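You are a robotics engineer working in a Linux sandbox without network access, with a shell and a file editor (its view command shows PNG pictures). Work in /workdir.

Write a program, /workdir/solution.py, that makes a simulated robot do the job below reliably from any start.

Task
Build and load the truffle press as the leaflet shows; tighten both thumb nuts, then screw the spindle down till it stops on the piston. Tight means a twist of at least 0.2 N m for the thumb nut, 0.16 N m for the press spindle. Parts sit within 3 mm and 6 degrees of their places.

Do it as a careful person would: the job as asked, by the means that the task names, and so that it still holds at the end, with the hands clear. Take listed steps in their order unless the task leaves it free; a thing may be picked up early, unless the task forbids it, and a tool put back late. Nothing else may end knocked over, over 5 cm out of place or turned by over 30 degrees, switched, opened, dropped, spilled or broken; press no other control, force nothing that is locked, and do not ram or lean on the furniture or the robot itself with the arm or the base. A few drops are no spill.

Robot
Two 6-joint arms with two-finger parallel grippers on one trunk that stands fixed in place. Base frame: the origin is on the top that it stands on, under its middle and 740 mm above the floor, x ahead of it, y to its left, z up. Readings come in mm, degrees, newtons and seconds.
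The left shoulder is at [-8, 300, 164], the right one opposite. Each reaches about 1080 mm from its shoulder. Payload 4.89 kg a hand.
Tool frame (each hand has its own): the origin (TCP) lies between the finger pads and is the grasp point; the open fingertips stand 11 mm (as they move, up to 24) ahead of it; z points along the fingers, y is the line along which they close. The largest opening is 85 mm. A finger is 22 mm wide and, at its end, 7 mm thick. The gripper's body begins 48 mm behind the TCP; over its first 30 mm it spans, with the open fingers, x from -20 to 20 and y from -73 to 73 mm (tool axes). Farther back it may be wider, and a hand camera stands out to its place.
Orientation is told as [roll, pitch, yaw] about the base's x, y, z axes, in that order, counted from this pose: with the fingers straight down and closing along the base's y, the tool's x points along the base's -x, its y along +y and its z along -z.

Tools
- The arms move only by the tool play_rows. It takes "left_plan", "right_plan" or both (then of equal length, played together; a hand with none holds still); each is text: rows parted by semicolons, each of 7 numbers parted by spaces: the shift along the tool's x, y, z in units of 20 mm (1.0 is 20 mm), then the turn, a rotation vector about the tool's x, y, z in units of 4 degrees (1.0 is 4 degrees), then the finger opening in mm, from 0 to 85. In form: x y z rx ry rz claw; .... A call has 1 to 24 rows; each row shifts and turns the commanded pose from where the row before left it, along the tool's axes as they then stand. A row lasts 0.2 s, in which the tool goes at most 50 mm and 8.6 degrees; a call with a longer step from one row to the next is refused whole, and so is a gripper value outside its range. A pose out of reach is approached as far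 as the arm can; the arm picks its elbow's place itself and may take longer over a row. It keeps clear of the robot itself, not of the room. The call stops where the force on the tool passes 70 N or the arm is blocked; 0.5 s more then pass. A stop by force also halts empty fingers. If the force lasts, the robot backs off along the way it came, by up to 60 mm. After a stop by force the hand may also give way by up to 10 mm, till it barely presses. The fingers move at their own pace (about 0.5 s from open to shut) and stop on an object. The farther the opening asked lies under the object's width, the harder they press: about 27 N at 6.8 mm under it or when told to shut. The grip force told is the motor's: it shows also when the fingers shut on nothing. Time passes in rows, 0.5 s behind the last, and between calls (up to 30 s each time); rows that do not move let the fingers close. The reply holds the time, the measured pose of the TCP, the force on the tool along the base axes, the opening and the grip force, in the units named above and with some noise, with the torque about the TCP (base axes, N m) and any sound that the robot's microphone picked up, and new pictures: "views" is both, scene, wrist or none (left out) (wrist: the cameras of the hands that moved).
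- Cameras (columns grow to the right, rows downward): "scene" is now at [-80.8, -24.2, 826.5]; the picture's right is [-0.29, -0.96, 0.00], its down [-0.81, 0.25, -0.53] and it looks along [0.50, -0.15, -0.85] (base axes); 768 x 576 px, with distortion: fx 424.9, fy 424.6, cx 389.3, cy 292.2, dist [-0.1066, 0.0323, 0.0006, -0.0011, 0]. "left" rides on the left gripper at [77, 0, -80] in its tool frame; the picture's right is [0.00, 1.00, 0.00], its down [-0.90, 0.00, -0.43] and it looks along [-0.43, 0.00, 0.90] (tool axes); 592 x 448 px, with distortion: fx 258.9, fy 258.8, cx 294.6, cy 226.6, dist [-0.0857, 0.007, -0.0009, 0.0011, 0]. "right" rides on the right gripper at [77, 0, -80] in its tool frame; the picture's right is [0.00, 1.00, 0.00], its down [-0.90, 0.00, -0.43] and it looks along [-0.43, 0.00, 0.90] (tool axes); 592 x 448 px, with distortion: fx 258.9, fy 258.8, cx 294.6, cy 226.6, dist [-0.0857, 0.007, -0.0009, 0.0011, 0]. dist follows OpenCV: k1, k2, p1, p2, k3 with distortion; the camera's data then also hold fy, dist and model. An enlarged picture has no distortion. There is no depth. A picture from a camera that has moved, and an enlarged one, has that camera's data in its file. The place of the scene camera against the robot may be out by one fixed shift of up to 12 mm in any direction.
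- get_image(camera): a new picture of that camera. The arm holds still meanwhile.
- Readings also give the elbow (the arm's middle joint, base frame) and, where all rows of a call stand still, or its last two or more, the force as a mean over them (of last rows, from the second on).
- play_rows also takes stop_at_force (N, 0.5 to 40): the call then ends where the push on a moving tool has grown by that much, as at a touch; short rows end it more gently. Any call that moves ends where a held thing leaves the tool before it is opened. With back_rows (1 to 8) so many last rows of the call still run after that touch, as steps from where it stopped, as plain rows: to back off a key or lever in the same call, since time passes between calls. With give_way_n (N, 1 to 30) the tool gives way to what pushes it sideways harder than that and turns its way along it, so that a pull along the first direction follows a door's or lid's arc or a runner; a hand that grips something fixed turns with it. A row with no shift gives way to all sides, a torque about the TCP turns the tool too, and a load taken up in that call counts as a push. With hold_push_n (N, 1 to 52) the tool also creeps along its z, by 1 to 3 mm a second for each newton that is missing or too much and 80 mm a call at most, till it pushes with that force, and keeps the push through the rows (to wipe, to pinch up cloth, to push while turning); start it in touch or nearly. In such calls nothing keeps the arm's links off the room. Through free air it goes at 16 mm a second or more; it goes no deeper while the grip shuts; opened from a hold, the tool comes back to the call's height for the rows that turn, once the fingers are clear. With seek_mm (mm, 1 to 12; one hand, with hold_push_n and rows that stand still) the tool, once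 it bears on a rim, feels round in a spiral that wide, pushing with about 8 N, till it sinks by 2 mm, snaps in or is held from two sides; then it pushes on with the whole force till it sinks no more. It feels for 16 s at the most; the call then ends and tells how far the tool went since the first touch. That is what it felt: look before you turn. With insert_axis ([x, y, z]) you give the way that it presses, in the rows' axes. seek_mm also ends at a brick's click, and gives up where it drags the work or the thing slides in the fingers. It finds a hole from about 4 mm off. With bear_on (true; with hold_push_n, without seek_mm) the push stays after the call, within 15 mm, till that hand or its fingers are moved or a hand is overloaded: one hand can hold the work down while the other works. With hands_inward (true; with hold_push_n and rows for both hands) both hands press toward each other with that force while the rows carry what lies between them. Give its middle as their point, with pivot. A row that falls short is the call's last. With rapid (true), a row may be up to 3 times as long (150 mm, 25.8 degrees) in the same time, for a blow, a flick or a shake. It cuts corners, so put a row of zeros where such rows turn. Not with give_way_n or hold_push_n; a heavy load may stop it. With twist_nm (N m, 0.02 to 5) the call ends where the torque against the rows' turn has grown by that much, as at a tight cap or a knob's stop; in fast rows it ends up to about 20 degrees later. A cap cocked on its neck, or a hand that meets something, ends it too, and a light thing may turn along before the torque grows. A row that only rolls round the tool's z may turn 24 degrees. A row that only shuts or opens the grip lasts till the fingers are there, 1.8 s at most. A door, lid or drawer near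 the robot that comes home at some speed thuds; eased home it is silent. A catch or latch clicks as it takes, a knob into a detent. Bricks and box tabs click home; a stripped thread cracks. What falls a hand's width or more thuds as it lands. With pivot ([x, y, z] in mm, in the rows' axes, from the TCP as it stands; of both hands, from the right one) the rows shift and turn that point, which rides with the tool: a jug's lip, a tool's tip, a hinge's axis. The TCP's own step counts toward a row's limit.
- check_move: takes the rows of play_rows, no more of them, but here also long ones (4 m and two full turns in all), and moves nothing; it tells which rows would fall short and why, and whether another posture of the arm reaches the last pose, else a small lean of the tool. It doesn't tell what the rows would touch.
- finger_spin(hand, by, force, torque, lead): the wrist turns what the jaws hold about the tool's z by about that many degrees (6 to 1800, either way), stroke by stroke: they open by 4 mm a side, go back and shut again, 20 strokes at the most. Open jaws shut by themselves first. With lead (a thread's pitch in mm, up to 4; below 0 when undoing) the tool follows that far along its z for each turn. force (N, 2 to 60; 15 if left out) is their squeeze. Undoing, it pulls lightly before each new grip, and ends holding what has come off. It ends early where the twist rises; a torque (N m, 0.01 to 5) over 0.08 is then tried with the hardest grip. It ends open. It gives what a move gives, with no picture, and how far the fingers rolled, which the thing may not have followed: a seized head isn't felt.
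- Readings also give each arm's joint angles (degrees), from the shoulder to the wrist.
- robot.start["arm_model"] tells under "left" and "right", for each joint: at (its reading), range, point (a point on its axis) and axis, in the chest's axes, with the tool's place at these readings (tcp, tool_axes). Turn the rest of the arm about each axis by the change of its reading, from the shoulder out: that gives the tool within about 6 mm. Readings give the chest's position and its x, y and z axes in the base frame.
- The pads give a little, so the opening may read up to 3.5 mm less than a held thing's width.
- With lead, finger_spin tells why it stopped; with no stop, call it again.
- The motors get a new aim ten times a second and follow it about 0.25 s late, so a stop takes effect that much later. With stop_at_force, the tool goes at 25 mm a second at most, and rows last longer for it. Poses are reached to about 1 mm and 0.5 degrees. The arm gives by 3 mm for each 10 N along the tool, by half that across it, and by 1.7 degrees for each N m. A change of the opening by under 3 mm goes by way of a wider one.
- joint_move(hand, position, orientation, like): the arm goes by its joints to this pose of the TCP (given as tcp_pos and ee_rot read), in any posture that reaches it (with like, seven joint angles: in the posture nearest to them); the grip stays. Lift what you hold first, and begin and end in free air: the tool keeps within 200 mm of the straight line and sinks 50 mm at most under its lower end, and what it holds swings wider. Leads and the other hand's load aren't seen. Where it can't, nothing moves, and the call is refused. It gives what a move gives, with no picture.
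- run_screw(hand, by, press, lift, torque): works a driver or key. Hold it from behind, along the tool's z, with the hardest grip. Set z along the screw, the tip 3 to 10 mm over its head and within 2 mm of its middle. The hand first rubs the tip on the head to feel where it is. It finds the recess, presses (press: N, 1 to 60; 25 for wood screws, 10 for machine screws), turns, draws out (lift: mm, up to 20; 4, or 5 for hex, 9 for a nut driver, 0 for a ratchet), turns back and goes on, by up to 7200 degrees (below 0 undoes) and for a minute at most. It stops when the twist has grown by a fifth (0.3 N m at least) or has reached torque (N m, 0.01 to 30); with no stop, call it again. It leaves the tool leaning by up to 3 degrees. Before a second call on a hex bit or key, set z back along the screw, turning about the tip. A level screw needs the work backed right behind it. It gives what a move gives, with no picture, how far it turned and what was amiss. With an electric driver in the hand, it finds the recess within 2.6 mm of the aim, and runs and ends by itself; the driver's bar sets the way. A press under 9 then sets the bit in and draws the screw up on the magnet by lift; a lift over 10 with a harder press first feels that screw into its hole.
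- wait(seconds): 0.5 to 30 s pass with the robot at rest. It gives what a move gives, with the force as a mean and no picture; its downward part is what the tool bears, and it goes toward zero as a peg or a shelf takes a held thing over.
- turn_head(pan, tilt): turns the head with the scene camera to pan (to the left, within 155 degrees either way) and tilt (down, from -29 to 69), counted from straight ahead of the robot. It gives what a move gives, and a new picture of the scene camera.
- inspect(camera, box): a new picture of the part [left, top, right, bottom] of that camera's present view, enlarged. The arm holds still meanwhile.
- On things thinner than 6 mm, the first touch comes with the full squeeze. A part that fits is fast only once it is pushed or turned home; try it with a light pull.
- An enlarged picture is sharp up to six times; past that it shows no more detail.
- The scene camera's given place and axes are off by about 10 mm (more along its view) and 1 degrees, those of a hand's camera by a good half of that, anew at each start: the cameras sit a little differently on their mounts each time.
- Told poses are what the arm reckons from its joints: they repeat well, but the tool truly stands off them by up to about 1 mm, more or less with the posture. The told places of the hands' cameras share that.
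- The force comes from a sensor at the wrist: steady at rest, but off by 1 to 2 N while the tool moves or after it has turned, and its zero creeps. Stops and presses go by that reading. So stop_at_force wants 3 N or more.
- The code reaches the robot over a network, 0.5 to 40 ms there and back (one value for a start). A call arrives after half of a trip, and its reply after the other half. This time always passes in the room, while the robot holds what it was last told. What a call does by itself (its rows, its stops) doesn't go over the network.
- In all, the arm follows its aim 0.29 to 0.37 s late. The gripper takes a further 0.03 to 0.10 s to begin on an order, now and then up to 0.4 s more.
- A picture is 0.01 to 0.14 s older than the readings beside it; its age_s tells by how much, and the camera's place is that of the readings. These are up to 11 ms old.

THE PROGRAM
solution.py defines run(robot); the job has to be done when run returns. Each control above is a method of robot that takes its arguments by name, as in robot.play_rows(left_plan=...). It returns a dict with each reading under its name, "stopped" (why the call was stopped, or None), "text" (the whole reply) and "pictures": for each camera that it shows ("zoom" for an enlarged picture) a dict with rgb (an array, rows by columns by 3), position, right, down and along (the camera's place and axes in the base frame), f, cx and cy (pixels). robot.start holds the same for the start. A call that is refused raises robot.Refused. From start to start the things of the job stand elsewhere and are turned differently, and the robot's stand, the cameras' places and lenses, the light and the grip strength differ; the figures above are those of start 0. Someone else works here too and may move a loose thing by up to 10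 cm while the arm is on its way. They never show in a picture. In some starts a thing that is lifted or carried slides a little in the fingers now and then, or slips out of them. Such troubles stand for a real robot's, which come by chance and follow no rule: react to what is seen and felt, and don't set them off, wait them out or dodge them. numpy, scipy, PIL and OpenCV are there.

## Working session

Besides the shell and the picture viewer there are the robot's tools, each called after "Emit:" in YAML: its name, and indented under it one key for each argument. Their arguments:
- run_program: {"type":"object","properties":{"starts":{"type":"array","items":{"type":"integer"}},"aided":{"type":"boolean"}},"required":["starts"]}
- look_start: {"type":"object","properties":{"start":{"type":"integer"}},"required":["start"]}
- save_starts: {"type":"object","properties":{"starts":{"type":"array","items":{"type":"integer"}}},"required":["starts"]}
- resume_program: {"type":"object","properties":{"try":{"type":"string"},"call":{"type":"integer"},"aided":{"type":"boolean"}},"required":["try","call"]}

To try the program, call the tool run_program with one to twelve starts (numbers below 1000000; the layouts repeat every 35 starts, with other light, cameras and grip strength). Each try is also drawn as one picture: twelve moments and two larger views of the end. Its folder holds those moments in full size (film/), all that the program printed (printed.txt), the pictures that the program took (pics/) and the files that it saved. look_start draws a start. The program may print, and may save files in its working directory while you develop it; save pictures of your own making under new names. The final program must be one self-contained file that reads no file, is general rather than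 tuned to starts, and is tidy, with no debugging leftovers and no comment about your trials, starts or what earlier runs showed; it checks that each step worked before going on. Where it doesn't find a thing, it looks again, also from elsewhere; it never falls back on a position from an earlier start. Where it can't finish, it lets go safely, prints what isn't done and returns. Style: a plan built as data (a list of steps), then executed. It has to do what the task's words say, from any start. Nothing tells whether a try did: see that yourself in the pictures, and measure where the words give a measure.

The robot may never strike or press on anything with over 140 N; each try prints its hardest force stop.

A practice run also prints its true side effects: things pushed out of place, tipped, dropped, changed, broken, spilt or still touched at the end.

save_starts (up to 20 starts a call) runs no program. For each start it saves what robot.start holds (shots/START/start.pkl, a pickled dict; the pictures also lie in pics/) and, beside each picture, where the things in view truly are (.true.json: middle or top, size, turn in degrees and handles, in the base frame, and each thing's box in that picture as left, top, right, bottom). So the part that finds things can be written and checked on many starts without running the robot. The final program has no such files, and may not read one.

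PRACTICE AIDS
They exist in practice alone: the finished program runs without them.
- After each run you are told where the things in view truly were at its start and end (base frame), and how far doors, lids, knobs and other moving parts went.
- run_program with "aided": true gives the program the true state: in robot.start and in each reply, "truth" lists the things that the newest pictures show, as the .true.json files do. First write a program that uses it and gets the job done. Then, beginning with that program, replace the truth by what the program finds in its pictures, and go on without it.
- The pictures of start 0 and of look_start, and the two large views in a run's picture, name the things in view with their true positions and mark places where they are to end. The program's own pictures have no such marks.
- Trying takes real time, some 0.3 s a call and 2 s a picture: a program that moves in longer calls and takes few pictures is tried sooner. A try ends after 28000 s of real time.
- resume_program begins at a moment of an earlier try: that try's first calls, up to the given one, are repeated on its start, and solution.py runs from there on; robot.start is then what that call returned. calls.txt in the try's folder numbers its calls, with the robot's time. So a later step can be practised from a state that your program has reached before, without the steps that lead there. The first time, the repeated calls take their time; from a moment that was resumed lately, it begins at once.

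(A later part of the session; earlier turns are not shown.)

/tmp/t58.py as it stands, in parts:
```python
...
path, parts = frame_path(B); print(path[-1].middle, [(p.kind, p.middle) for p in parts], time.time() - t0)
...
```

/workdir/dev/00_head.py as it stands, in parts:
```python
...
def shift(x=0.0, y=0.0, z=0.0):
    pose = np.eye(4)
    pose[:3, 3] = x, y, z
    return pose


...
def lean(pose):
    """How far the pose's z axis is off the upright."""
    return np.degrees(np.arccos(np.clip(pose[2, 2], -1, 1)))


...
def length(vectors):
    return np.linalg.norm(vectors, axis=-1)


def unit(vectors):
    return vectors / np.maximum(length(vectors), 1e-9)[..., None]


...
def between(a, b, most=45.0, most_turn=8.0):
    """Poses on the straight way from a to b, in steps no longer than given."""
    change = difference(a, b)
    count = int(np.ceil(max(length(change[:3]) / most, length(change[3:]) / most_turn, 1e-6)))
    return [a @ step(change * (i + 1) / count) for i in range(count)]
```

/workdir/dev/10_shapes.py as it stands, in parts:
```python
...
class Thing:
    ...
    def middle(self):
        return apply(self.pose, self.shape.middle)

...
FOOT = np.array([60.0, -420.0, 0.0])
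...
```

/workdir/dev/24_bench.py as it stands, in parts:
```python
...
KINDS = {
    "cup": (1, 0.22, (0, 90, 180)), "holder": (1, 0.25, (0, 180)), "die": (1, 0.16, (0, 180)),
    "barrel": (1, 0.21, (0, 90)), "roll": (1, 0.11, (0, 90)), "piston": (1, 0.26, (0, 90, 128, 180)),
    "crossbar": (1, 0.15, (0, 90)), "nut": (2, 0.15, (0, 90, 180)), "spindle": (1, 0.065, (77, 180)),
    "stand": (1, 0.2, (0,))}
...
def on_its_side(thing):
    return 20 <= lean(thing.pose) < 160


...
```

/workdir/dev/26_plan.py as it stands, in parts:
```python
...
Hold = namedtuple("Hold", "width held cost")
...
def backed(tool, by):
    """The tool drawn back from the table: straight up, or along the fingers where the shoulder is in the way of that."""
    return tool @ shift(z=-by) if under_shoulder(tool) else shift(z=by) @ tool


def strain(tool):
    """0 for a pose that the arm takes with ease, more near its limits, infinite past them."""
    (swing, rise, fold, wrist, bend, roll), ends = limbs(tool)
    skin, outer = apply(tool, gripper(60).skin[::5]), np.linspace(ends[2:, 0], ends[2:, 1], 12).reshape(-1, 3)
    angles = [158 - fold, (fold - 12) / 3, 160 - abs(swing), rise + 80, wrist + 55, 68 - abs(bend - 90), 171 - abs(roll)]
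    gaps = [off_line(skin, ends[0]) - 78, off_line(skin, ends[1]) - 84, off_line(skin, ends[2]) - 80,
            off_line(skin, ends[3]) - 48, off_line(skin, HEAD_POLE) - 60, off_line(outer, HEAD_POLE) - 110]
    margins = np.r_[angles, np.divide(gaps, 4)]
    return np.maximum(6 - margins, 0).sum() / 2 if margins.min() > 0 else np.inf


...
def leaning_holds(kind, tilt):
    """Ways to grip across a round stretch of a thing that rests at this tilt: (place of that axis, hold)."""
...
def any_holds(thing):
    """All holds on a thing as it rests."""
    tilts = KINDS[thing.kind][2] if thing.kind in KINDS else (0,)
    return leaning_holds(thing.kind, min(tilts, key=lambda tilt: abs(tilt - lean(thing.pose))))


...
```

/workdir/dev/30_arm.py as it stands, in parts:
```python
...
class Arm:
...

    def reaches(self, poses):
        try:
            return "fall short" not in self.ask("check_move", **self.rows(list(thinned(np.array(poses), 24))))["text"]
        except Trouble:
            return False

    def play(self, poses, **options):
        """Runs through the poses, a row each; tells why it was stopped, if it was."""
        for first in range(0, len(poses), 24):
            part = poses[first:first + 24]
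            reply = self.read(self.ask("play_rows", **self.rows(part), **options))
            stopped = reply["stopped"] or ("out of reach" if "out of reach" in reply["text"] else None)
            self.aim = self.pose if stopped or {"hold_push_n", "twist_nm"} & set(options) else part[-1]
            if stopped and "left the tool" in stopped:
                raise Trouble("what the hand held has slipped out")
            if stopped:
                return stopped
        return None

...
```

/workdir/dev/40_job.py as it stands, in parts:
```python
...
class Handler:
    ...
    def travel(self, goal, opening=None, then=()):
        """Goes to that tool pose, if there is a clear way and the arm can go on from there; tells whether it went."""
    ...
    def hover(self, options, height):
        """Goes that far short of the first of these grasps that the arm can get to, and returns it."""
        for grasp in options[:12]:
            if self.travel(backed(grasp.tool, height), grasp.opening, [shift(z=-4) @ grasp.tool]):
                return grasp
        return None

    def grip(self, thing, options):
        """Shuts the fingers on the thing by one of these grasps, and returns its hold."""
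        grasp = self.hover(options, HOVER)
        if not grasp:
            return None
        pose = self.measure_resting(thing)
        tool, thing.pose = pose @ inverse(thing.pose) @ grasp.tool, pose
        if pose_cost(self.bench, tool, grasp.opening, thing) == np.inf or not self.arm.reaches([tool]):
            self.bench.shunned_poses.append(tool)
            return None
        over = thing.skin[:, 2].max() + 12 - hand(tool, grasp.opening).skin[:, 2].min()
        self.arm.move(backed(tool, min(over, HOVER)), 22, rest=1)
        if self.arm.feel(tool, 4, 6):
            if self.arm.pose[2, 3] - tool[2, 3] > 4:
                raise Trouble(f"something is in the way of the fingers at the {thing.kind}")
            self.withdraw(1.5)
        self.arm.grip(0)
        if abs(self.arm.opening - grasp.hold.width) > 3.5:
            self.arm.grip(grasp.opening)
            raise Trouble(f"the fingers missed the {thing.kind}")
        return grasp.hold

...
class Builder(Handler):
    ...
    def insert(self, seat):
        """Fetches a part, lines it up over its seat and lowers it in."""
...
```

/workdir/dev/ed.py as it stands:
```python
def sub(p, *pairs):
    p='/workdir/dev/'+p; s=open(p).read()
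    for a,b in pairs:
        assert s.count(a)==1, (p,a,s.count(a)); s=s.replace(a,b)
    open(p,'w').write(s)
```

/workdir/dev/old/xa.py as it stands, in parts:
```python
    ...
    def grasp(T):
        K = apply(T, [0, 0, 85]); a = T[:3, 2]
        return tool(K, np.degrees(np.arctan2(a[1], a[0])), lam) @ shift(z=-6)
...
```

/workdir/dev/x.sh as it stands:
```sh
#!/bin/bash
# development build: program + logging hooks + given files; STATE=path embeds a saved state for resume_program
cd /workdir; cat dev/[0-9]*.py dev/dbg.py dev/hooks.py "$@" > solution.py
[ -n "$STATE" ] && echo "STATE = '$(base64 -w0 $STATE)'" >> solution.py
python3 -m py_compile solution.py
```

```bash
cd /workdir; python3 - <<'E'
import sys; sys.path.insert(0,'/workdir/dev')
from ed import sub
sub('26_plan.py',
('''    """All holds on a thing as it rests."""
    tilts = KINDS[thing.kind][2] if thing.kind in KINDS else (0,)
    return leaning_holds(thing.kind, min(tilts, key=lambda tilt: abs(tilt - lean(thing.pose))))
''','''    """All holds on a thing as it rests; right by the arm's foot, also those with the very tips of the fingers."""
    tilts = KINDS[thing.kind][2] if thing.kind in KINDS else (0,)
    holds = leaning_holds(thing.kind, min(tilts, key=lambda tilt: abs(tilt - lean(thing.pose))))
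    if on_its_side(thing) or length(thing.middle[:2] - FOOT[:2]) > 125:
        return holds
    return holds + [(x, Hold(width, held @ shift(*7 * unit(held[2, :3] * [1, 1, 0])), cost + 1))
                    for x, (width, held, cost) in holds if abs(held[2, 2]) < 0.9]
'''),
('''    margins = np.r_[angles, np.divide(gaps, 4)]''','''    margins = np.r_[angles, np.divide(gaps, (3, 4, 4, 4, 4, 4))]'''))
sub('40_job.py',
('''        for grasp in options[:12]:
            if self.travel(backed(grasp.tool, height), grasp.opening, [shift(z=-4) @ grasp.tool]):
                return grasp
''','''        for grasp in options[:16]:
            if self.travel(backed(grasp.tool, height), grasp.opening) and self.arm.reaches([grasp.tool]):
                return grasp
'''))
sub('30_arm.py',
('''    def reaches(self, poses):
        try:
''','''    def reaches(self, poses):
        poses = poses if len(poses) > 1 else between(self.aim, poses[0], 6)
        try:
'''))
E
sed -i '/^B = bench_of.*023_start1/,/can_lead/d' /tmp/t58.py; python3 /tmp/t58.py
```

```text
8.3 49.6 [ 159.7  -354.37   25.38   -0.     50.     60.  ] [ 22.79 264.98  25.38  43.5  117.6  -26.02] 27.2 87
9.0 49.6 [ 159.75 -354.28   26.86    0.    -40.   -120.  ] [ 18.44 231.81  26.86  32.12 115.24 145.81] 22.0 88
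9.2 49.6 [ 157.27 -353.24   25.38    0.     50.     70.  ] [ 28.75 256.76  25.38  41.86 120.34 -29.41] 27.2 82
8.8 49.6 [ 156.2  -360.43   25.38   -0.     50.     60.  ] [ 21.85 257.24  25.38  43.14 118.24 -26.79] 27.2 80
9.6 49.6 [ 156.25 -360.34   26.86    0.    -40.   -120.  ] [ 17.26 223.85  26.86  31.64 115.87 144.7 ] 22.0 81
11.0 49.6 [ 159.75 -354.28   26.86    0.     40.     60.  ] [ 18.44 231.81  26.86  32.12 115.24 -34.19] 28.7 88
10.5 49.6 [ 157.3  -353.14   26.86    0.    -40.   -110.  ] [ 23.85 223.79  26.86  30.17 117.62 141.43] 22.0 83
11.0 49.6 [ 154.67 -352.54   25.38   -0.     50.     80.  ] [ 34.55 246.27  25.38  39.9  123.09 -33.15] 27.2 78
10.9 49.6 [ 169.58 -370.81   23.7    -0.     60.    -10.  ] [-22.75 286.44  23.7   59.38 101.02  -6.46] 13.8 84
11.0 49.6 [ 155.1  -350.12   23.7    -0.     60.     80.  ] [ 38.57 275.06  23.7   52.4  124.96 -23.81] 13.8 80
11.2 49.6 [ 154.91 -359.71   26.86    0.    -40.   -110.  ] [ 22.52 215.88  26.86  29.56 118.28 140.12] 22.0 77
11.5 49.6 [ 160.5  -367.71   26.86    0.    -40.    180.  ] [-19.3  224.38  26.86  38.38 102.27 164.98] 12.8 82
12.3 49.6 [ 157.3  -353.14   26.86    0.     40.     70.  ] [ 23.85 223.79  26.86  30.17 117.62 -38.57] 30.0 83
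12.2 49.6 [ 156.25 -360.34   26.86    0.     40.     60.  ] [ 17.26 223.85  26.86  31.64 115.87 -35.3 ] 28.4 81
```

```bash
cd /workdir; python3 - <<'E'
import sys; sys.path.insert(0,'/workdir/dev')
from ed import sub
sub('30_arm.py',
('''        poses = poses if len(poses) > 1 else between(self.aim, poses[0], 6)
''',''),
('''    def play(self, poses, **options):''','''    def can_move(self, goal):
        return self.reaches(between(self.aim, goal, 6))

    def play(self, poses, **options):'''))
sub('40_job.py',
('self.arm.reaches([grasp.tool])', 'self.arm.can_move(grasp.tool)'), ('self.arm.reaches([tool])', 'self.arm.can_move(tool)'))
E
dev/x.sh
```

```text
(no output)
```

Emit:
run_program:
  starts: [1,11,13,14,16,17]
  aided: true

```text
start 1: the program ran to its end; ended at 1072 s after 378 calls; force stops 0; side effects: none; picture: runs/030_start1/film.png
truly, at the start (base frame, mm): press frame middle [201.0, -433.0, 95.0], turned 96.0 degrees; catch cup middle [413.0, -276.0, 13.0], turned 47.0 degrees; die holder middle [364.0, -140.0, 9.0], turned -4.0 degrees; brass die middle [211.0, -11.0, 8.0], turned -167.0 degrees; press barrel middle [289.0, -263.0, 40.0], turned 148.0 degrees; chilled paste roll middle [580.0, 8.0, 29.0], turned -66.0 degrees; press piston middle [372.0, -358.0, 12.0], turned -75.0 degrees; press crossbar middle [497.0, -225.0, 7.0], turned 91.0 degrees; thumb nut middle [311.0, -378.0, 8.0], turned -43.0 degrees; thumb nut middle [169.0, -112.0, 8.0], turned -87.0 degrees; press spindle middle [171.0, -270.0, 16.0], turned -150.0 degrees; fountain auger middle [450.0, 35.0, 88.0], turned -90.0 degrees; auger holder middle [450.0, 35.0, 30.0], turned -90.0 degrees; fountain tower middle [428.0, 135.0, 70.0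], turned -90.0 degrees; small white board middle [523.0, -70.0, 2.0], turned -90.0 degrees; medium fountain tier middle [325.0, 45.0, 15.0], turned -90.0 degrees
truly, at the end (base frame, mm): press frame middle [357.0, -406.0, 95.0], turned 97.0 degrees; catch cup middle [357.0, -406.0, 29.0], turned -42.0 degrees; die holder middle [357.0, -407.0, 65.0], turned -83.0 degrees; press barrel middle [357.0, -407.0, 104.0], turned -115.0 degrees; chilled paste roll middle [358.0, -406.0, 105.0], turned 18.0 degrees; press piston middle [358.0, -407.0, 146.0], turned 22.0 degrees; press crossbar middle [357.0, -407.0, 173.0], turned 97.0 degrees; thumb nut middle [350.0, -355.0, 188.0], turned -10.0 degrees; thumb nut middle [363.0, -458.0, 188.0], turned 142.0 degrees; press spindle middle [357.0, -407.0, 205.0], turned -140.0 degrees; fountain base middle [353.0, 270.0, 41.0], turned -90.0 degrees; fountain tower middle [428.0, 135.0, 70.0], turned -90.0 degrees; spindle holder middle [460.0, -425.0, 20.0], turned -90.0 degrees; leaflet middle [689.0, 270.0, 133.0], turned -90.0 degrees; small fountain tier middle [265.0, 150.0, 13.0], turned -90.0 degrees
cpu 91 steps 16

start 11: the program ran to its end; ended at 1039 s after 340 calls; force stops 0; side effects: none; picture: runs/030_start11/film.png
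truly, at the start (base frame, mm): press frame middle [390.0, -205.0, 95.0], turned -90.0 degrees; catch cup middle [306.0, -340.0, 13.0], turned 8.0 degrees; die holder middle [395.0, -17.0, 9.0], turned 1.0 degrees; brass die middle [279.0, -10.0, 8.0], turned -90.0 degrees; press barrel middle [512.0, -165.0, 40.0], turned 126.0 degrees; chilled paste roll middle [522.0, -30.0, 33.0], turned -112.0 degrees; press piston middle [137.0, -87.0, 12.0], turned -159.0 degrees; press crossbar middle [234.0, -139.0, 7.0], turned -49.0 degrees; thumb nut middle [219.0, -293.0, 8.0], turned -143.0 degrees; thumb nut middle [292.0, -452.0, 8.0], turned 178.0 degrees; press spindle middle [507.0, -276.0, 16.0], turned -36.0 degrees; fountain auger middle [450.0, 85.0, 88.0], turned -90.0 degrees; auger holder middle [450.0, 85.0, 30.0], turned -90.0 degrees; small white board middle [523.0, -65.0, 2.0], turned -99.0 degrees; leaflet middle [687.0, -129.0, 133.0], turned -91.0 degrees; fountain tower middle [428.0, 185.0, 70.0], turned -90.0 degrees
truly, at the end (base frame, mm): press frame middle [389.0, -205.0, 95.0], turned -89.0 degrees; catch cup middle [389.0, -204.0, 29.0], turned 114.0 degrees; die holder middle [389.0, -205.0, 65.0], turned -89.0 degrees; brass die middle [389.0, -206.0, 68.0], turned 12.0 degrees; press barrel middle [389.0, -205.0, 104.0], turned -167.0 degrees; chilled paste roll middle [389.0, -205.0, 105.0], turned -73.0 degrees; press piston middle [389.0, -205.0, 146.0], turned -74.0 degrees; press crossbar middle [388.0, -205.0, 173.0], turned -89.0 degrees; thumb nut middle [388.0, -153.0, 188.0], turned 137.0 degrees; thumb nut middle [389.0, -257.0, 188.0], turned 65.0 degrees; press spindle middle [388.0, -205.0, 205.0], turned 30.0 degrees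; fountain base middle [353.0, 320.0, 41.0], turned -90.0 degrees; fountain tower middle [428.0, 185.0, 70.0], turned -90.0 degrees; small fountain tier middle [265.0, 200.0, 13.0], turned -90.0 degrees; leaflet middle [689.0, 320.0, 133.0], turned -90.0 degrees; fountain auger middle [450.0, 85.0, 88.0], turned -90.0 degrees
cpu 78 steps 16

start 13: the program ran to its end; ended at 1264 s after 499 calls; force stops 0; side effects: none; picture: runs/030_start13/film.png
truly, at the start (base frame, mm): press frame middle [350.0, -285.0, 95.0], turned -171.0 degrees; catch cup middle [494.0, 57.0, 13.0], turned 90.0 degrees; die holder middle [263.0, -101.0, 9.0], turned -43.0 degrees; brass die middle [52.0, -103.0, 8.0], turned -14.0 degrees; press barrel middle [496.0, -168.0, 40.0], turned -71.0 degrees; chilled paste roll middle [505.0, -94.0, 33.0], turned 16.0 degrees; press piston middle [289.0, -407.0, 12.0], turned -54.0 degrees; press crossbar middle [183.0, -256.0, 7.0], turned -90.0 degrees; thumb nut middle [482.0, -274.0, 8.0], turned 74.0 degrees; thumb nut middle [152.0, -368.0, 8.0], turned -164.0 degrees; press spindle middle [257.0, -510.0, 16.0], turned 53.0 degrees; fountain auger middle [400.0, 35.0, 88.0], turned -90.0 degrees; auger holder middle [400.0, 35.0, 30.0], turned -90.0 degrees; small white board middle [473.0, -70.0, 2.0], turned -90.0 degrees; gift box lid middle [380.0, -735.0, 30.0], turned -90.0 degrees; fountain tower middle [378.0, 135.0, 70.0], turned -90.0 degrees
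truly, at the end (base frame, mm): press frame middle [349.0, -285.0, 95.0], turned -171.0 degrees; catch cup middle [350.0, -285.0, 29.0], turned 144.0 degrees; die holder middle [349.0, -285.0, 65.0], turned -171.0 degrees; press barrel middle [349.0, -285.0, 104.0], turned -115.0 degrees; chilled paste roll middle [348.0, -285.0, 105.0], turned 19.0 degrees; press piston middle [350.0, -284.0, 146.0], turned 91.0 degrees; press crossbar middle [349.0, -285.0, 173.0], turned 9.0 degrees; thumb nut middle [298.0, -293.0, 188.0], turned -157.0 degrees; thumb nut middle [400.0, -277.0, 188.0], turned -13.0 degrees; press spindle middle [349.0, -285.0, 205.0], turned 15.0 degrees; fountain base middle [303.0, 270.0, 41.0], turned -90.0 degrees; leaflet middle [639.0, 270.0, 133.0], turned -90.0 degrees; fountain tower middle [378.0, 135.0, 70.0], turned -90.0 degrees; spindle holder middle [410.0, -425.0, 20.0], turned -90.0 degrees; leaflet middle [647.0, -270.0, 133.0], turned -92.0 degrees; small fountain tier middle [215.0, 150.0, 13.0], turned -90.0 degrees
[6] Trouble: the frame is not to be seen
[80] Trouble: what the hand held has slipped out
[281] Trouble: what the hand held has slipped out
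cpu 125 steps 16

start 14: the program ran to its end; ended at 983 s after 348 calls; force stops 0; side effects: none; picture: runs/030_start14/film.png
truly, at the start (base frame, mm): press frame middle [390.0, -255.0, 95.0], turned -90.0 degrees; catch cup middle [159.0, -242.0, 13.0], turned -170.0 degrees; die holder middle [362.0, -99.0, 9.0], turned -18.0 degrees; brass die middle [93.0, -59.0, 8.0], turned -171.0 degrees; press barrel middle [517.0, -250.0, 40.0], turned 72.0 degrees; chilled paste roll middle [548.0, -124.0, 33.0], turned 77.0 degrees; press piston middle [179.0, -60.0, 12.0], turned -58.0 degrees; press crossbar middle [330.0, -448.0, 7.0], turned -103.0 degrees; thumb nut middle [227.0, -281.0, 8.0], turned -125.0 degrees; thumb nut middle [400.0, -400.0, 8.0], turned -176.0 degrees; press spindle middle [224.0, -398.0, 16.0], turned -121.0 degrees; fountain auger middle [450.0, 35.0, 88.0], turned -90.0 degrees; auger holder middle [450.0, 35.0, 30.0], turned -90.0 degrees; small white board middle [515.0, -107.0, 2.0], turned -78.0 degrees; fountain tower middle [428.0, 135.0, 70.0], turned -90.0 degrees; gift box lid middle [430.0, -735.0, 30.0], turned -90.0 degrees
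truly, at the end (base frame, mm): press frame middle [389.0, -255.0, 95.0], turned -91.0 degrees; catch cup middle [390.0, -255.0, 29.0], turned -22.0 degrees; die holder middle [389.0, -256.0, 65.0], turned -91.0 degrees; press barrel middle [389.0, -255.0, 104.0], turned 161.0 degrees; chilled paste roll middle [389.0, -254.0, 105.0], turned 168.0 degrees; press piston middle [388.0, -255.0, 146.0], turned 29.0 degrees; press crossbar middle [389.0, -255.0, 173.0], turned -91.0 degrees; thumb nut middle [390.0, -203.0, 188.0], turned -15.0 degrees; thumb nut middle [389.0, -307.0, 188.0], turned -88.0 degrees; press spindle middle [389.0, -255.0, 205.0], turned -97.0 degrees; fountain base middle [353.0, 270.0, 41.0], turned -90.0 degrees; fountain tower middle [428.0, 135.0, 70.0], turned -90.0 degrees; leaflet middle [689.0, 270.0, 133.0], turned -90.0 degrees; spindle holder middle [460.0, -425.0, 20.0], turned -90.0 degrees; small fountain tier middle [265.0, 150.0, 13.0], turned -90.0 degrees; fountain auger middle [450.0, 35.0, 88.0], turned -90.0 degrees
cpu 73 steps 16

start 16: the program ran to its end; ended at 979 s after 350 calls; force stops 0; side effects: none; picture: runs/030_start16/film.png
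truly, at the start (base frame, mm): press frame middle [390.0, -205.0, 95.0], turned -90.0 degrees; catch cup middle [92.0, -134.0, 13.0], turned -131.0 degrees; die holder middle [394.0, -26.0, 9.0], turned -180.0 degrees; brass die middle [522.0, -120.0, 8.0], turned 31.0 degrees; press barrel middle [525.0, -209.0, 40.0], turned -27.0 degrees; chilled paste roll middle [551.0, 88.0, 29.0], turned 115.0 degrees; press piston middle [548.0, -361.0, 12.0], turned 68.0 degrees; press crossbar middle [386.0, -407.0, 7.0], turned 84.0 degrees; thumb nut middle [254.0, -85.0, 8.0], turned 59.0 degrees; thumb nut middle [200.0, -323.0, 8.0], turned -141.0 degrees; press spindle middle [295.0, -276.0, 16.0], turned -121.0 degrees; fountain auger middle [450.0, 85.0, 88.0], turned -90.0 degrees; gift box lid middle [430.0, -685.0, 30.0], turned -90.0 degrees; short card divider middle [558.0, -640.0, 15.0], turned -90.0 degrees; short card divider middle [591.0, -640.0, 15.0], turned -90.0 degrees; short card divider middle [624.0, -640.0, 15.0], turned -90.0 degrees
truly, at the end (base frame, mm): press frame middle [389.0, -205.0, 95.0], turned -89.0 degrees; catch cup middle [389.0, -204.0, 29.0], turned -10.0 degrees; die holder middle [390.0, -205.0, 65.0], turned -90.0 degrees; brass die middle [390.0, -205.0, 68.0], turned 90.0 degrees; press barrel middle [389.0, -205.0, 104.0], turned 62.0 degrees; chilled paste roll middle [390.0, -205.0, 105.0], turned -155.0 degrees; press piston middle [389.0, -204.0, 146.0], turned 159.0 degrees; press crossbar middle [389.0, -206.0, 173.0], turned -89.0 degrees; thumb nut middle [390.0, -257.0, 188.0], turned -75.0 degrees; thumb nut middle [389.0, -153.0, 188.0], turned -75.0 degrees; press spindle middle [389.0, -206.0, 205.0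], turned -165.0 degrees; fountain base middle [353.0, 320.0, 41.0], turned -90.0 degrees; fountain tower middle [428.0, 185.0, 70.0], turned -90.0 degrees; small fountain tier middle [265.0, 200.0, 13.0], turned -90.0 degrees; leaflet middle [689.0, 320.0, 133.0], turned -90.0 degrees; fountain auger middle [450.0, 85.0, 88.0], turned -90.0 degrees
[124] Trouble: the fingers missed the roll
cpu 85 steps 16

start 17: the program ran to its end; ended at 1070 s after 387 calls; force stops 0; side effects: none; picture: runs/030_start17/film.png
truly, at the start (base frame, mm): press frame middle [368.0, -449.0, 95.0], turned -90.0 degrees; catch cup middle [503.0, -207.0, 13.0], turned 141.0 degrees; die holder middle [166.0, -38.0, 9.0], turned 35.0 degrees; brass die middle [197.0, -151.0, 8.0], turned 138.0 degrees; press barrel middle [416.0, -192.0, 40.0], turned -100.0 degrees; chilled paste roll middle [380.0, -103.0, 33.0], turned 14.0 degrees; press piston middle [184.0, -342.0, 12.0], turned 19.0 degrees; press crossbar middle [243.0, -468.0, 7.0], turned -67.0 degrees; thumb nut middle [543.0, -491.0, 8.0], turned -112.0 degrees; thumb nut middle [312.0, -279.0, 8.0], turned -150.0 degrees; press spindle middle [517.0, -397.0, 16.0], turned 62.0 degrees; gift box lid middle [430.0, -735.0, 30.0], turned -90.0 degrees; fountain auger middle [450.0, 35.0, 88.0], turned -90.0 degrees; auger holder middle [450.0, 35.0, 30.0], turned -90.0 degrees; leaflet middle [694.0, -255.0, 133.0], turned -90.0 degrees; fountain tower middle [428.0, 135.0, 70.0], turned -90.0 degrees
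truly, at the end (base frame, mm): press frame middle [367.0, -449.0, 95.0], turned -90.0 degrees; catch cup middle [368.0, -448.0, 29.0], turned 120.0 degrees; die holder middle [367.0, -448.0, 65.0], turned 90.0 degrees; press barrel middle [367.0, -448.0, 104.0], turned -12.0 degrees; chilled paste roll middle [369.0, -449.0, 105.0], turned 99.0 degrees; press piston middle [368.0, -448.0, 146.0], turned -22.0 degrees; press crossbar middle [368.0, -448.0, 173.0], turned -90.0 degrees; thumb nut middle [367.0, -501.0, 188.0], turned 10.0 degrees; thumb nut middle [368.0, -397.0, 188.0], turned -69.0 degrees; press spindle middle [368.0, -448.0, 205.0], turned -157.0 degrees; fountain base middle [353.0, 270.0, 41.0], turned -90.0 degrees; fountain tower middle [428.0, 135.0, 70.0], turned -90.0 degrees; spindle holder middle [460.0, -425.0, 20.0], turned -90.0 degrees; leaflet middle [689.0, 270.0, 133.0], turned -90.0 degrees; small fountain tier middle [265.0, 150.0, 13.0], turned -90.0 degrees; fountain auger middle [450.0, 35.0, 88.0], turned -90.0 degrees
[273] Trouble: what the hand held has slipped out
cpu 86 steps 16
```

```bash
cd /workdir; wc -l dev/[0-9]*.py solution.py; cat dev/x.sh; cat dev/l.sh; ls runs | tail -12
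```

```text
    96 dev/00_head.py
   166 dev/10_shapes.py
   247 dev/20_vision.py
   175 dev/22_survey.py
   165 dev/24_bench.py
    65 dev/25_reach.py
   295 dev/26_plan.py
   109 dev/30_arm.py
   389 dev/40_job.py
    37 dev/90_run.py
  1849 solution.py
  3593 total
#!/bin/bash
# development build: program + logging hooks + given files; STATE=path embeds a saved state for resume_program
cd /workdir; cat dev/[0-9]*.py dev/dbg.py dev/hooks.py "$@" > solution.py
[ -n "$STATE" ] && echo "STATE = '$(base64 -w0 $STATE)'" >> solution.py
python3 -m py_compile solution.py
#!/bin/bash
# compact log: dev/l.sh RUN_startS [width]
sed 's/stopped in row/SIR/; s/the commanded pose now lies.*//; s/the twist at the wrist rose to the torque asked for/TORQUE/; s/(right hand)//; s/  */ /g' /workdir/runs/$1/log.txt | cut -c1-${2:-260}
026_start5
026_start6
026_start8
027_start13
028_start13
029_start13
030_start1
030_start11
030_start13
030_start14
030_start16
030_start17
```

```bash
cd /workdir; cat dev/00_head.py dev/10_shapes.py
```

```text
"""Build and load the truffle press.

The right hand does the work.  Its camera finds the parts by fitting their edges, every
part is measured again in the fingers, and every fit is felt with the wrist's force sensor.
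Lengths are in mm, angles in degrees, forces in N.  A pose is a 4 x 4 matrix.
"""
import copy
import itertools
from collections import namedtuple
from functools import lru_cache

import cv2
import numpy as np
from numpy.linalg import inv as inverse
from scipy import ndimage
from scipy.spatial.transform import Rotation


class Trouble(Exception):
    """A step did not work as it should."""


# ---------------------------------------------------------------- poses

UP = np.array([0.0, 0.0, 1.0])
FINGERS_DOWN = np.diag([-1.0, 1.0, -1.0, 1.0])


def shift(x=0.0, y=0.0, z=0.0):
    pose = np.eye(4)
    pose[:3, 3] = x, y, z
    return pose


def turn(x=0.0, y=0.0, z=0.0):
    """The turn by this rotation vector."""
    pose = np.eye(4)
    pose[:3, :3] = cv2.Rodrigues(np.radians([x, y, z]))[0]
    return pose


def step(six):
    """A shift and then a turn, given as six numbers."""
    pose = turn(*six[3:])
    pose[:3, 3] = six[:3]
    return pose


def difference(a, b):
    """The six numbers of the step from pose a to pose b, in a's axes."""
    change = inverse(a) @ b
    return np.r_[change[:3, 3], Rotation.from_matrix(change[:3, :3]).as_rotvec(degrees=True)]


def apply(pose, points):
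    return np.asarray(points, float) @ pose[:3, :3].T + pose[:3, 3]


def origin(pose):
    return pose[:3, 3].copy()


def heading(pose):
    return np.degrees(np.arctan2(pose[1, 0], pose[0, 0]))


def lean(pose):
    """How far the pose's z axis is off the upright."""
    return np.degrees(np.arccos(np.clip(pose[2, 2], -1, 1)))


def wrap(angle):
    return (angle + 180) % 360 - 180


def length(vectors):
    return np.linalg.norm(vectors, axis=-1)


def unit(vectors):
    return vectors / np.maximum(length(vectors), 1e-9)[..., None]


def around(count):
    """Evenly spread level unit vectors."""
    angle = np.arange(count) * 2 * np.pi / count
    return np.c_[np.cos(angle), np.sin(angle), np.zeros(count)]


def between(a, b, most=45.0, most_turn=8.0):
    """Poses on the straight way from a to b, in steps no longer than given."""
    change = difference(a, b)
    count = int(np.ceil(max(length(change[:3]) / most, length(change[3:]) / most_turn, 1e-6)))
    return [a @ step(change * (i + 1) / count) for i in range(count)]


# ---------------------------------------------------------------- shapes

def tube(z0, z1, outer, inner=0.0, x=0.0):
    return [x, 0.0, 0.0, 0.0, outer, inner if inner else -1e3, z0, z1]


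def block(z0, z1, half_x, half_y, x=0.0, y=0.0):
    return [x, y, half_x, half_y, 0.0, -1e3, z0, z1]


def ring(z, radius, x=0.0, fillet=0.0):
    """Edge elements (point, tangent, fillet radius) along a level circle."""
    out = around(max(16, int(radius * 3)))
    return rounded(radius * out + [x, 0, z], np.cross(UP, out), fillet)


def line(a, b, fillet=0.0):
    """Edge elements along a line; with a fillet, the outline of a rod round that line."""
    a, b = np.array(a, float), np.array(b, float)
    points = np.linspace(a, b, max(3, int(length(b - a) / 2.5)))
    return rounded(points, np.tile(unit(b - a), (len(points), 1)), fillet)


def rounded(points, tangents, fillet):
    sides = (fillet, -fillet) if fillet else (0.0,)
    return np.vstack([np.c_[points, tangents, np.full(len(points), side)] for side in sides])


def rectangle(z, half_x, half_y, fillet=0.0):
    return np.vstack([line((-half_x + 3, s * half_y, z), (half_x - 3, s * half_y, z), fillet) for s in (-1, 1)]
                     + [line((s * half_x, -half_y + 3, z), (s * half_x, half_y - 3, z), fillet) for s in (-1, 1)])


def contours(x, y, half_x, half_y, outer, inner, z0, z1):
    """All edges of one solid."""
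    if not outer:
        return np.vstack([rectangle(z, half_x, half_y) for z in (z0, z1)]) + [x, y, 0, 0, 0, 0, 0]
    rims = [ring(z, radius, x) for z in (z0, z1) for radius in (outer, inner) if radius > 0]
    return np.vstack(rims + [line((x, y, z0), (x, y, z1), outer)] * int(z1 - z0 > 8))


class Shape:
    """Upright solids for collisions and hiding, and the edges that show best while the thing stands."""

    def __init__(self, solids, edges=(), colour=None):
        self.solids, self.colour = np.array(solids, float), colour
        self.contours = np.vstack([contours(*solid) for solid in self.solids])
        self.edges = np.vstack(edges) if len(edges) else self.contours
        self.height = self.solids[:, 7].max()
        self.pieces = [self.surface(*solid) for solid in self.solids]
        self.skin = np.vstack(self.pieces)
        self.middle = (self.skin.min(0) + self.skin.max(0)) / 2
        self.radius = length(self.skin - self.middle).max()
        self.belly = shift(z=self.solids[self.solids[:, 4].argmax(), 6:].mean())

    @staticmethod
    def surface(x, y, half_x, half_y, outer, inner, z0, z1, spacing=7.0):
        def spread(a, b):
            return np.linspace(a, b, int(np.ceil((b - a) / spacing)) + 1)
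        if outer:
            rim = outer * around(max(8, int(6.3 * outer / spacing)))[:, :2]
            lid = np.vstack([r * around(8)[:, :2] for r in spread(max(inner, 0), outer)[:-1]])
        else:
            lid = np.array(list(itertools.product(spread(-half_x, half_x), spread(-half_y, half_y))))
            rim = lid[(np.abs(lid) > np.array([half_x, half_y]) - 1e-6).any(1)]
        layers = [(rim, z) for z in spread(z0, z1)] + [(lid, z0), (lid, z1)]
        return np.vstack([np.c_[flat + [x, y], np.full(len(flat), z)] for flat, z in layers])

    def distance(self, points):
        """Signed distance of points, given in the shape's own frame."""
        x, y, half_x, half_y, outer, inner, z0, z1 = self.solids.T
        dx, dy = np.abs(points[..., :1] - x) - half_x, np.abs(points[..., 1:2] - y) - half_y
        out = np.hypot(np.maximum(dx, 0), np.maximum(dy, 0))
        side = np.maximum(out + np.minimum(np.maximum(dx, dy), 0) - outer, inner - out)
        end = np.maximum(z0 - points[..., 2:], points[..., 2:] - z1)
        return (np.hypot(np.maximum(side, 0), np.maximum(end, 0)) + np.minimum(np.maximum(side, end), 0)).min(-1)


class Thing:
    """A shape at a pose.  It is `seated` once it is part of the press."""

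    def __init__(self, shape, pose, kind=None):
        self.shape, self.pose, self.kind, self.seated = shape, pose, kind, False

    @property
    def middle(self):
        return apply(self.pose, self.shape.middle)

    @property
    def skin(self):
        return apply(self.pose, self.shape.skin)

    def at(self, pose):
        return Thing(self.shape, pose, self.kind)

    def distance(self, points):
        return self.shape.distance(apply(inverse(self.pose), points))


POSTS = (-52.0, 52.0)

# Colours as log(red / green), log(blue / green) and log(green), each less that of the table's wood.
COLOURS = {"wood": (0, 0, 0), "green": (-0.55, 0.16, 0), "steel": (-0.21, 0.28, 0.4), "white": (-0.21, 0.26, 0.7),
           "brass": (-0.04, -0.26, 0), "brown": (0.02, 0.19, -0.55), "black": (-0.2, 0.25, -0.9),
           "beech": (0.01, -0.07, 0.1)}

SHAPES = {
    "frame": Shape(
        [block(0, 16, 80, 50), tube(16, 20, 35, 29.5)]
        + [tube(z0, z1, r, x=x) for x in POSTS for z0, z1, r in ((16, 56, 9), (56, 166, 6), (166, 190, 3))],
        [ring(20, 35), ring(20, 31), ring(16.4, 29), rectangle(13.5, 77.5, 47.5, 2.5)]
        + [ring(z, r, x) for x in POSTS for z, r in ((55.5, 8.7), (165.2, 5.8), (190, 2.2))], "green"),
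    "cup": Shape([tube(0, 26, 28, 25), tube(0, 4, 28)], [ring(26, 28), ring(26, 24.9), ring(4, 24.9)], "steel"),
    "holder": Shape(
        [tube(0, 18, 31, 26), tube(0, 4, 31, 19)] + [tube(0, 14, 12, 6.5, x) for x in POSTS]
        + [block(0, 14, 7, 6, x) for x in (-36, 36)],
        [ring(18, 31), ring(18, 27.3), ring(4, 18.9)] + [ring(14, r, x) for x in POSTS for r in (12, 6.5)], "steel"),
    "die": Shape([tube(0, 4, 25, 11), tube(0, 16, 16.5, 13.4)], [ring(16, 13.4), ring(16, 16.5), ring(4, 25)], "brass"),
    "barrel": Shape([tube(0, 80, 25, 21)], [ring(80, 25), ring(80, 22.4), ring(78.5, 21)], "steel"),
    "roll": Shape(
        [tube(0, 58, 17.1), tube(4, 53.6, 19.3)],
        [ring(58, 17.1), ring(53.6, 19.5), ring(4, 19.4), line((0, 0, 4), (0, 0, 53), 19.5)], "brown"),
    "piston": Shape([tube(0, 12, 20.4), tube(0, 24, 11)], [ring(24, 11), ring(12, 20.4), ring(2.8, 20.4)], "white"),
    "crossbar": Shape(
        [tube(0, 14, 15, 6.5)] + [tube(0, 14, 12, 3.4, x) for x in POSTS] + [block(0, 14, 16, 8, x) for x in (-28, 28)],
        [ring(14, 15), ring(14, 7.9), ring(12.5, 6.5)] + [ring(14, r, x) for x in POSTS for r in (12, 3.4)]
        + [line((s * 16, y, 13.5), (s * 40, y, 13.5)) for s in (-1, 1) for y in (-7.8, 7.8)], "green"),
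    "nut": Shape([tube(5, 16, 13.8, 3.2), tube(0, 5, 9, 3.2)], [ring(16, 3.2), ring(16, 11.7), ring(13.7, 13.6)], "brass"),
    "spindle": Shape(
        [tube(0, 72, 6), tube(72, 78, 9.8), tube(78, 95, 23.6)],
        [ring(95, 21), ring(93, 23.2), ring(80.5, 23.2), ring(78, 21), ring(72, 9.8),
         line((0, 0, 81), (0, 0, 93), 23.4), line((0, 0, 72), (0, 0, 78), 9.8), line((0, 0, 5), (0, 0, 70), 5.4)], "black"),
    "stand": Shape([block(0, 4, 26, 26), tube(0, 40, 16, 6.5)], [ring(40, 16), ring(40, 6.5)], "beech"),
}
SHAPES["spindle"].contours = SHAPES["spindle"].edges
LONG = ("frame", "holder", "crossbar")

FOOT = np.array([60.0, -420.0, 0.0])
ROBOT_FEET = [Thing(Shape([tube(-20, 160, radius)]), shift(*place)) for place, radius in ((FOOT, 75), ((0, 0, 0), 50))]


def tip_ahead(opening):
    """How far the fingertips stand ahead of the TCP."""
    return np.interp(opening, (0, 20, 40, 60, 72, 85), (23.7, 23.6, 22.0, 18.7, 15.6, 11.0))


def hand(tool, opening):
    return Thing(gripper(round(opening)), tool)


@lru_cache(maxsize=None)
def gripper(opening):
    """The hand with its camera, in the tool frame, for an opening in whole mm."""
    tip, half = tip_ahead(opening), opening / 2
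    knuckle = np.interp(opening, (0, 40, 85), (59, 65, 73))
    solids = [block(-98, -47, 20, 42), tube(-200, -98, 38), block(-120, -78, 12, 14, x=-41),
              block(-115, -79, 17, 14, x=80), block(-122, -97, 16, 8, x=52)]
    for side in (-1, 1):
        for z0, z1, half_x, y0, y1 in ((tip - 37, tip, 11, half, half + 7),
                                       (tip - 40, tip - 6, 11, half, half + 14),
                                       (tip - 62, tip - 39, 19, max(half - 10, 0), min(half + 36, knuckle)),
                                       (-100, tip - 60, 19, 20, knuckle)):
            solids.append(block(z0, z1, half_x, (y1 - y0) / 2, y=side * (y0 + y1) / 2))
    return Shape(solids)
```

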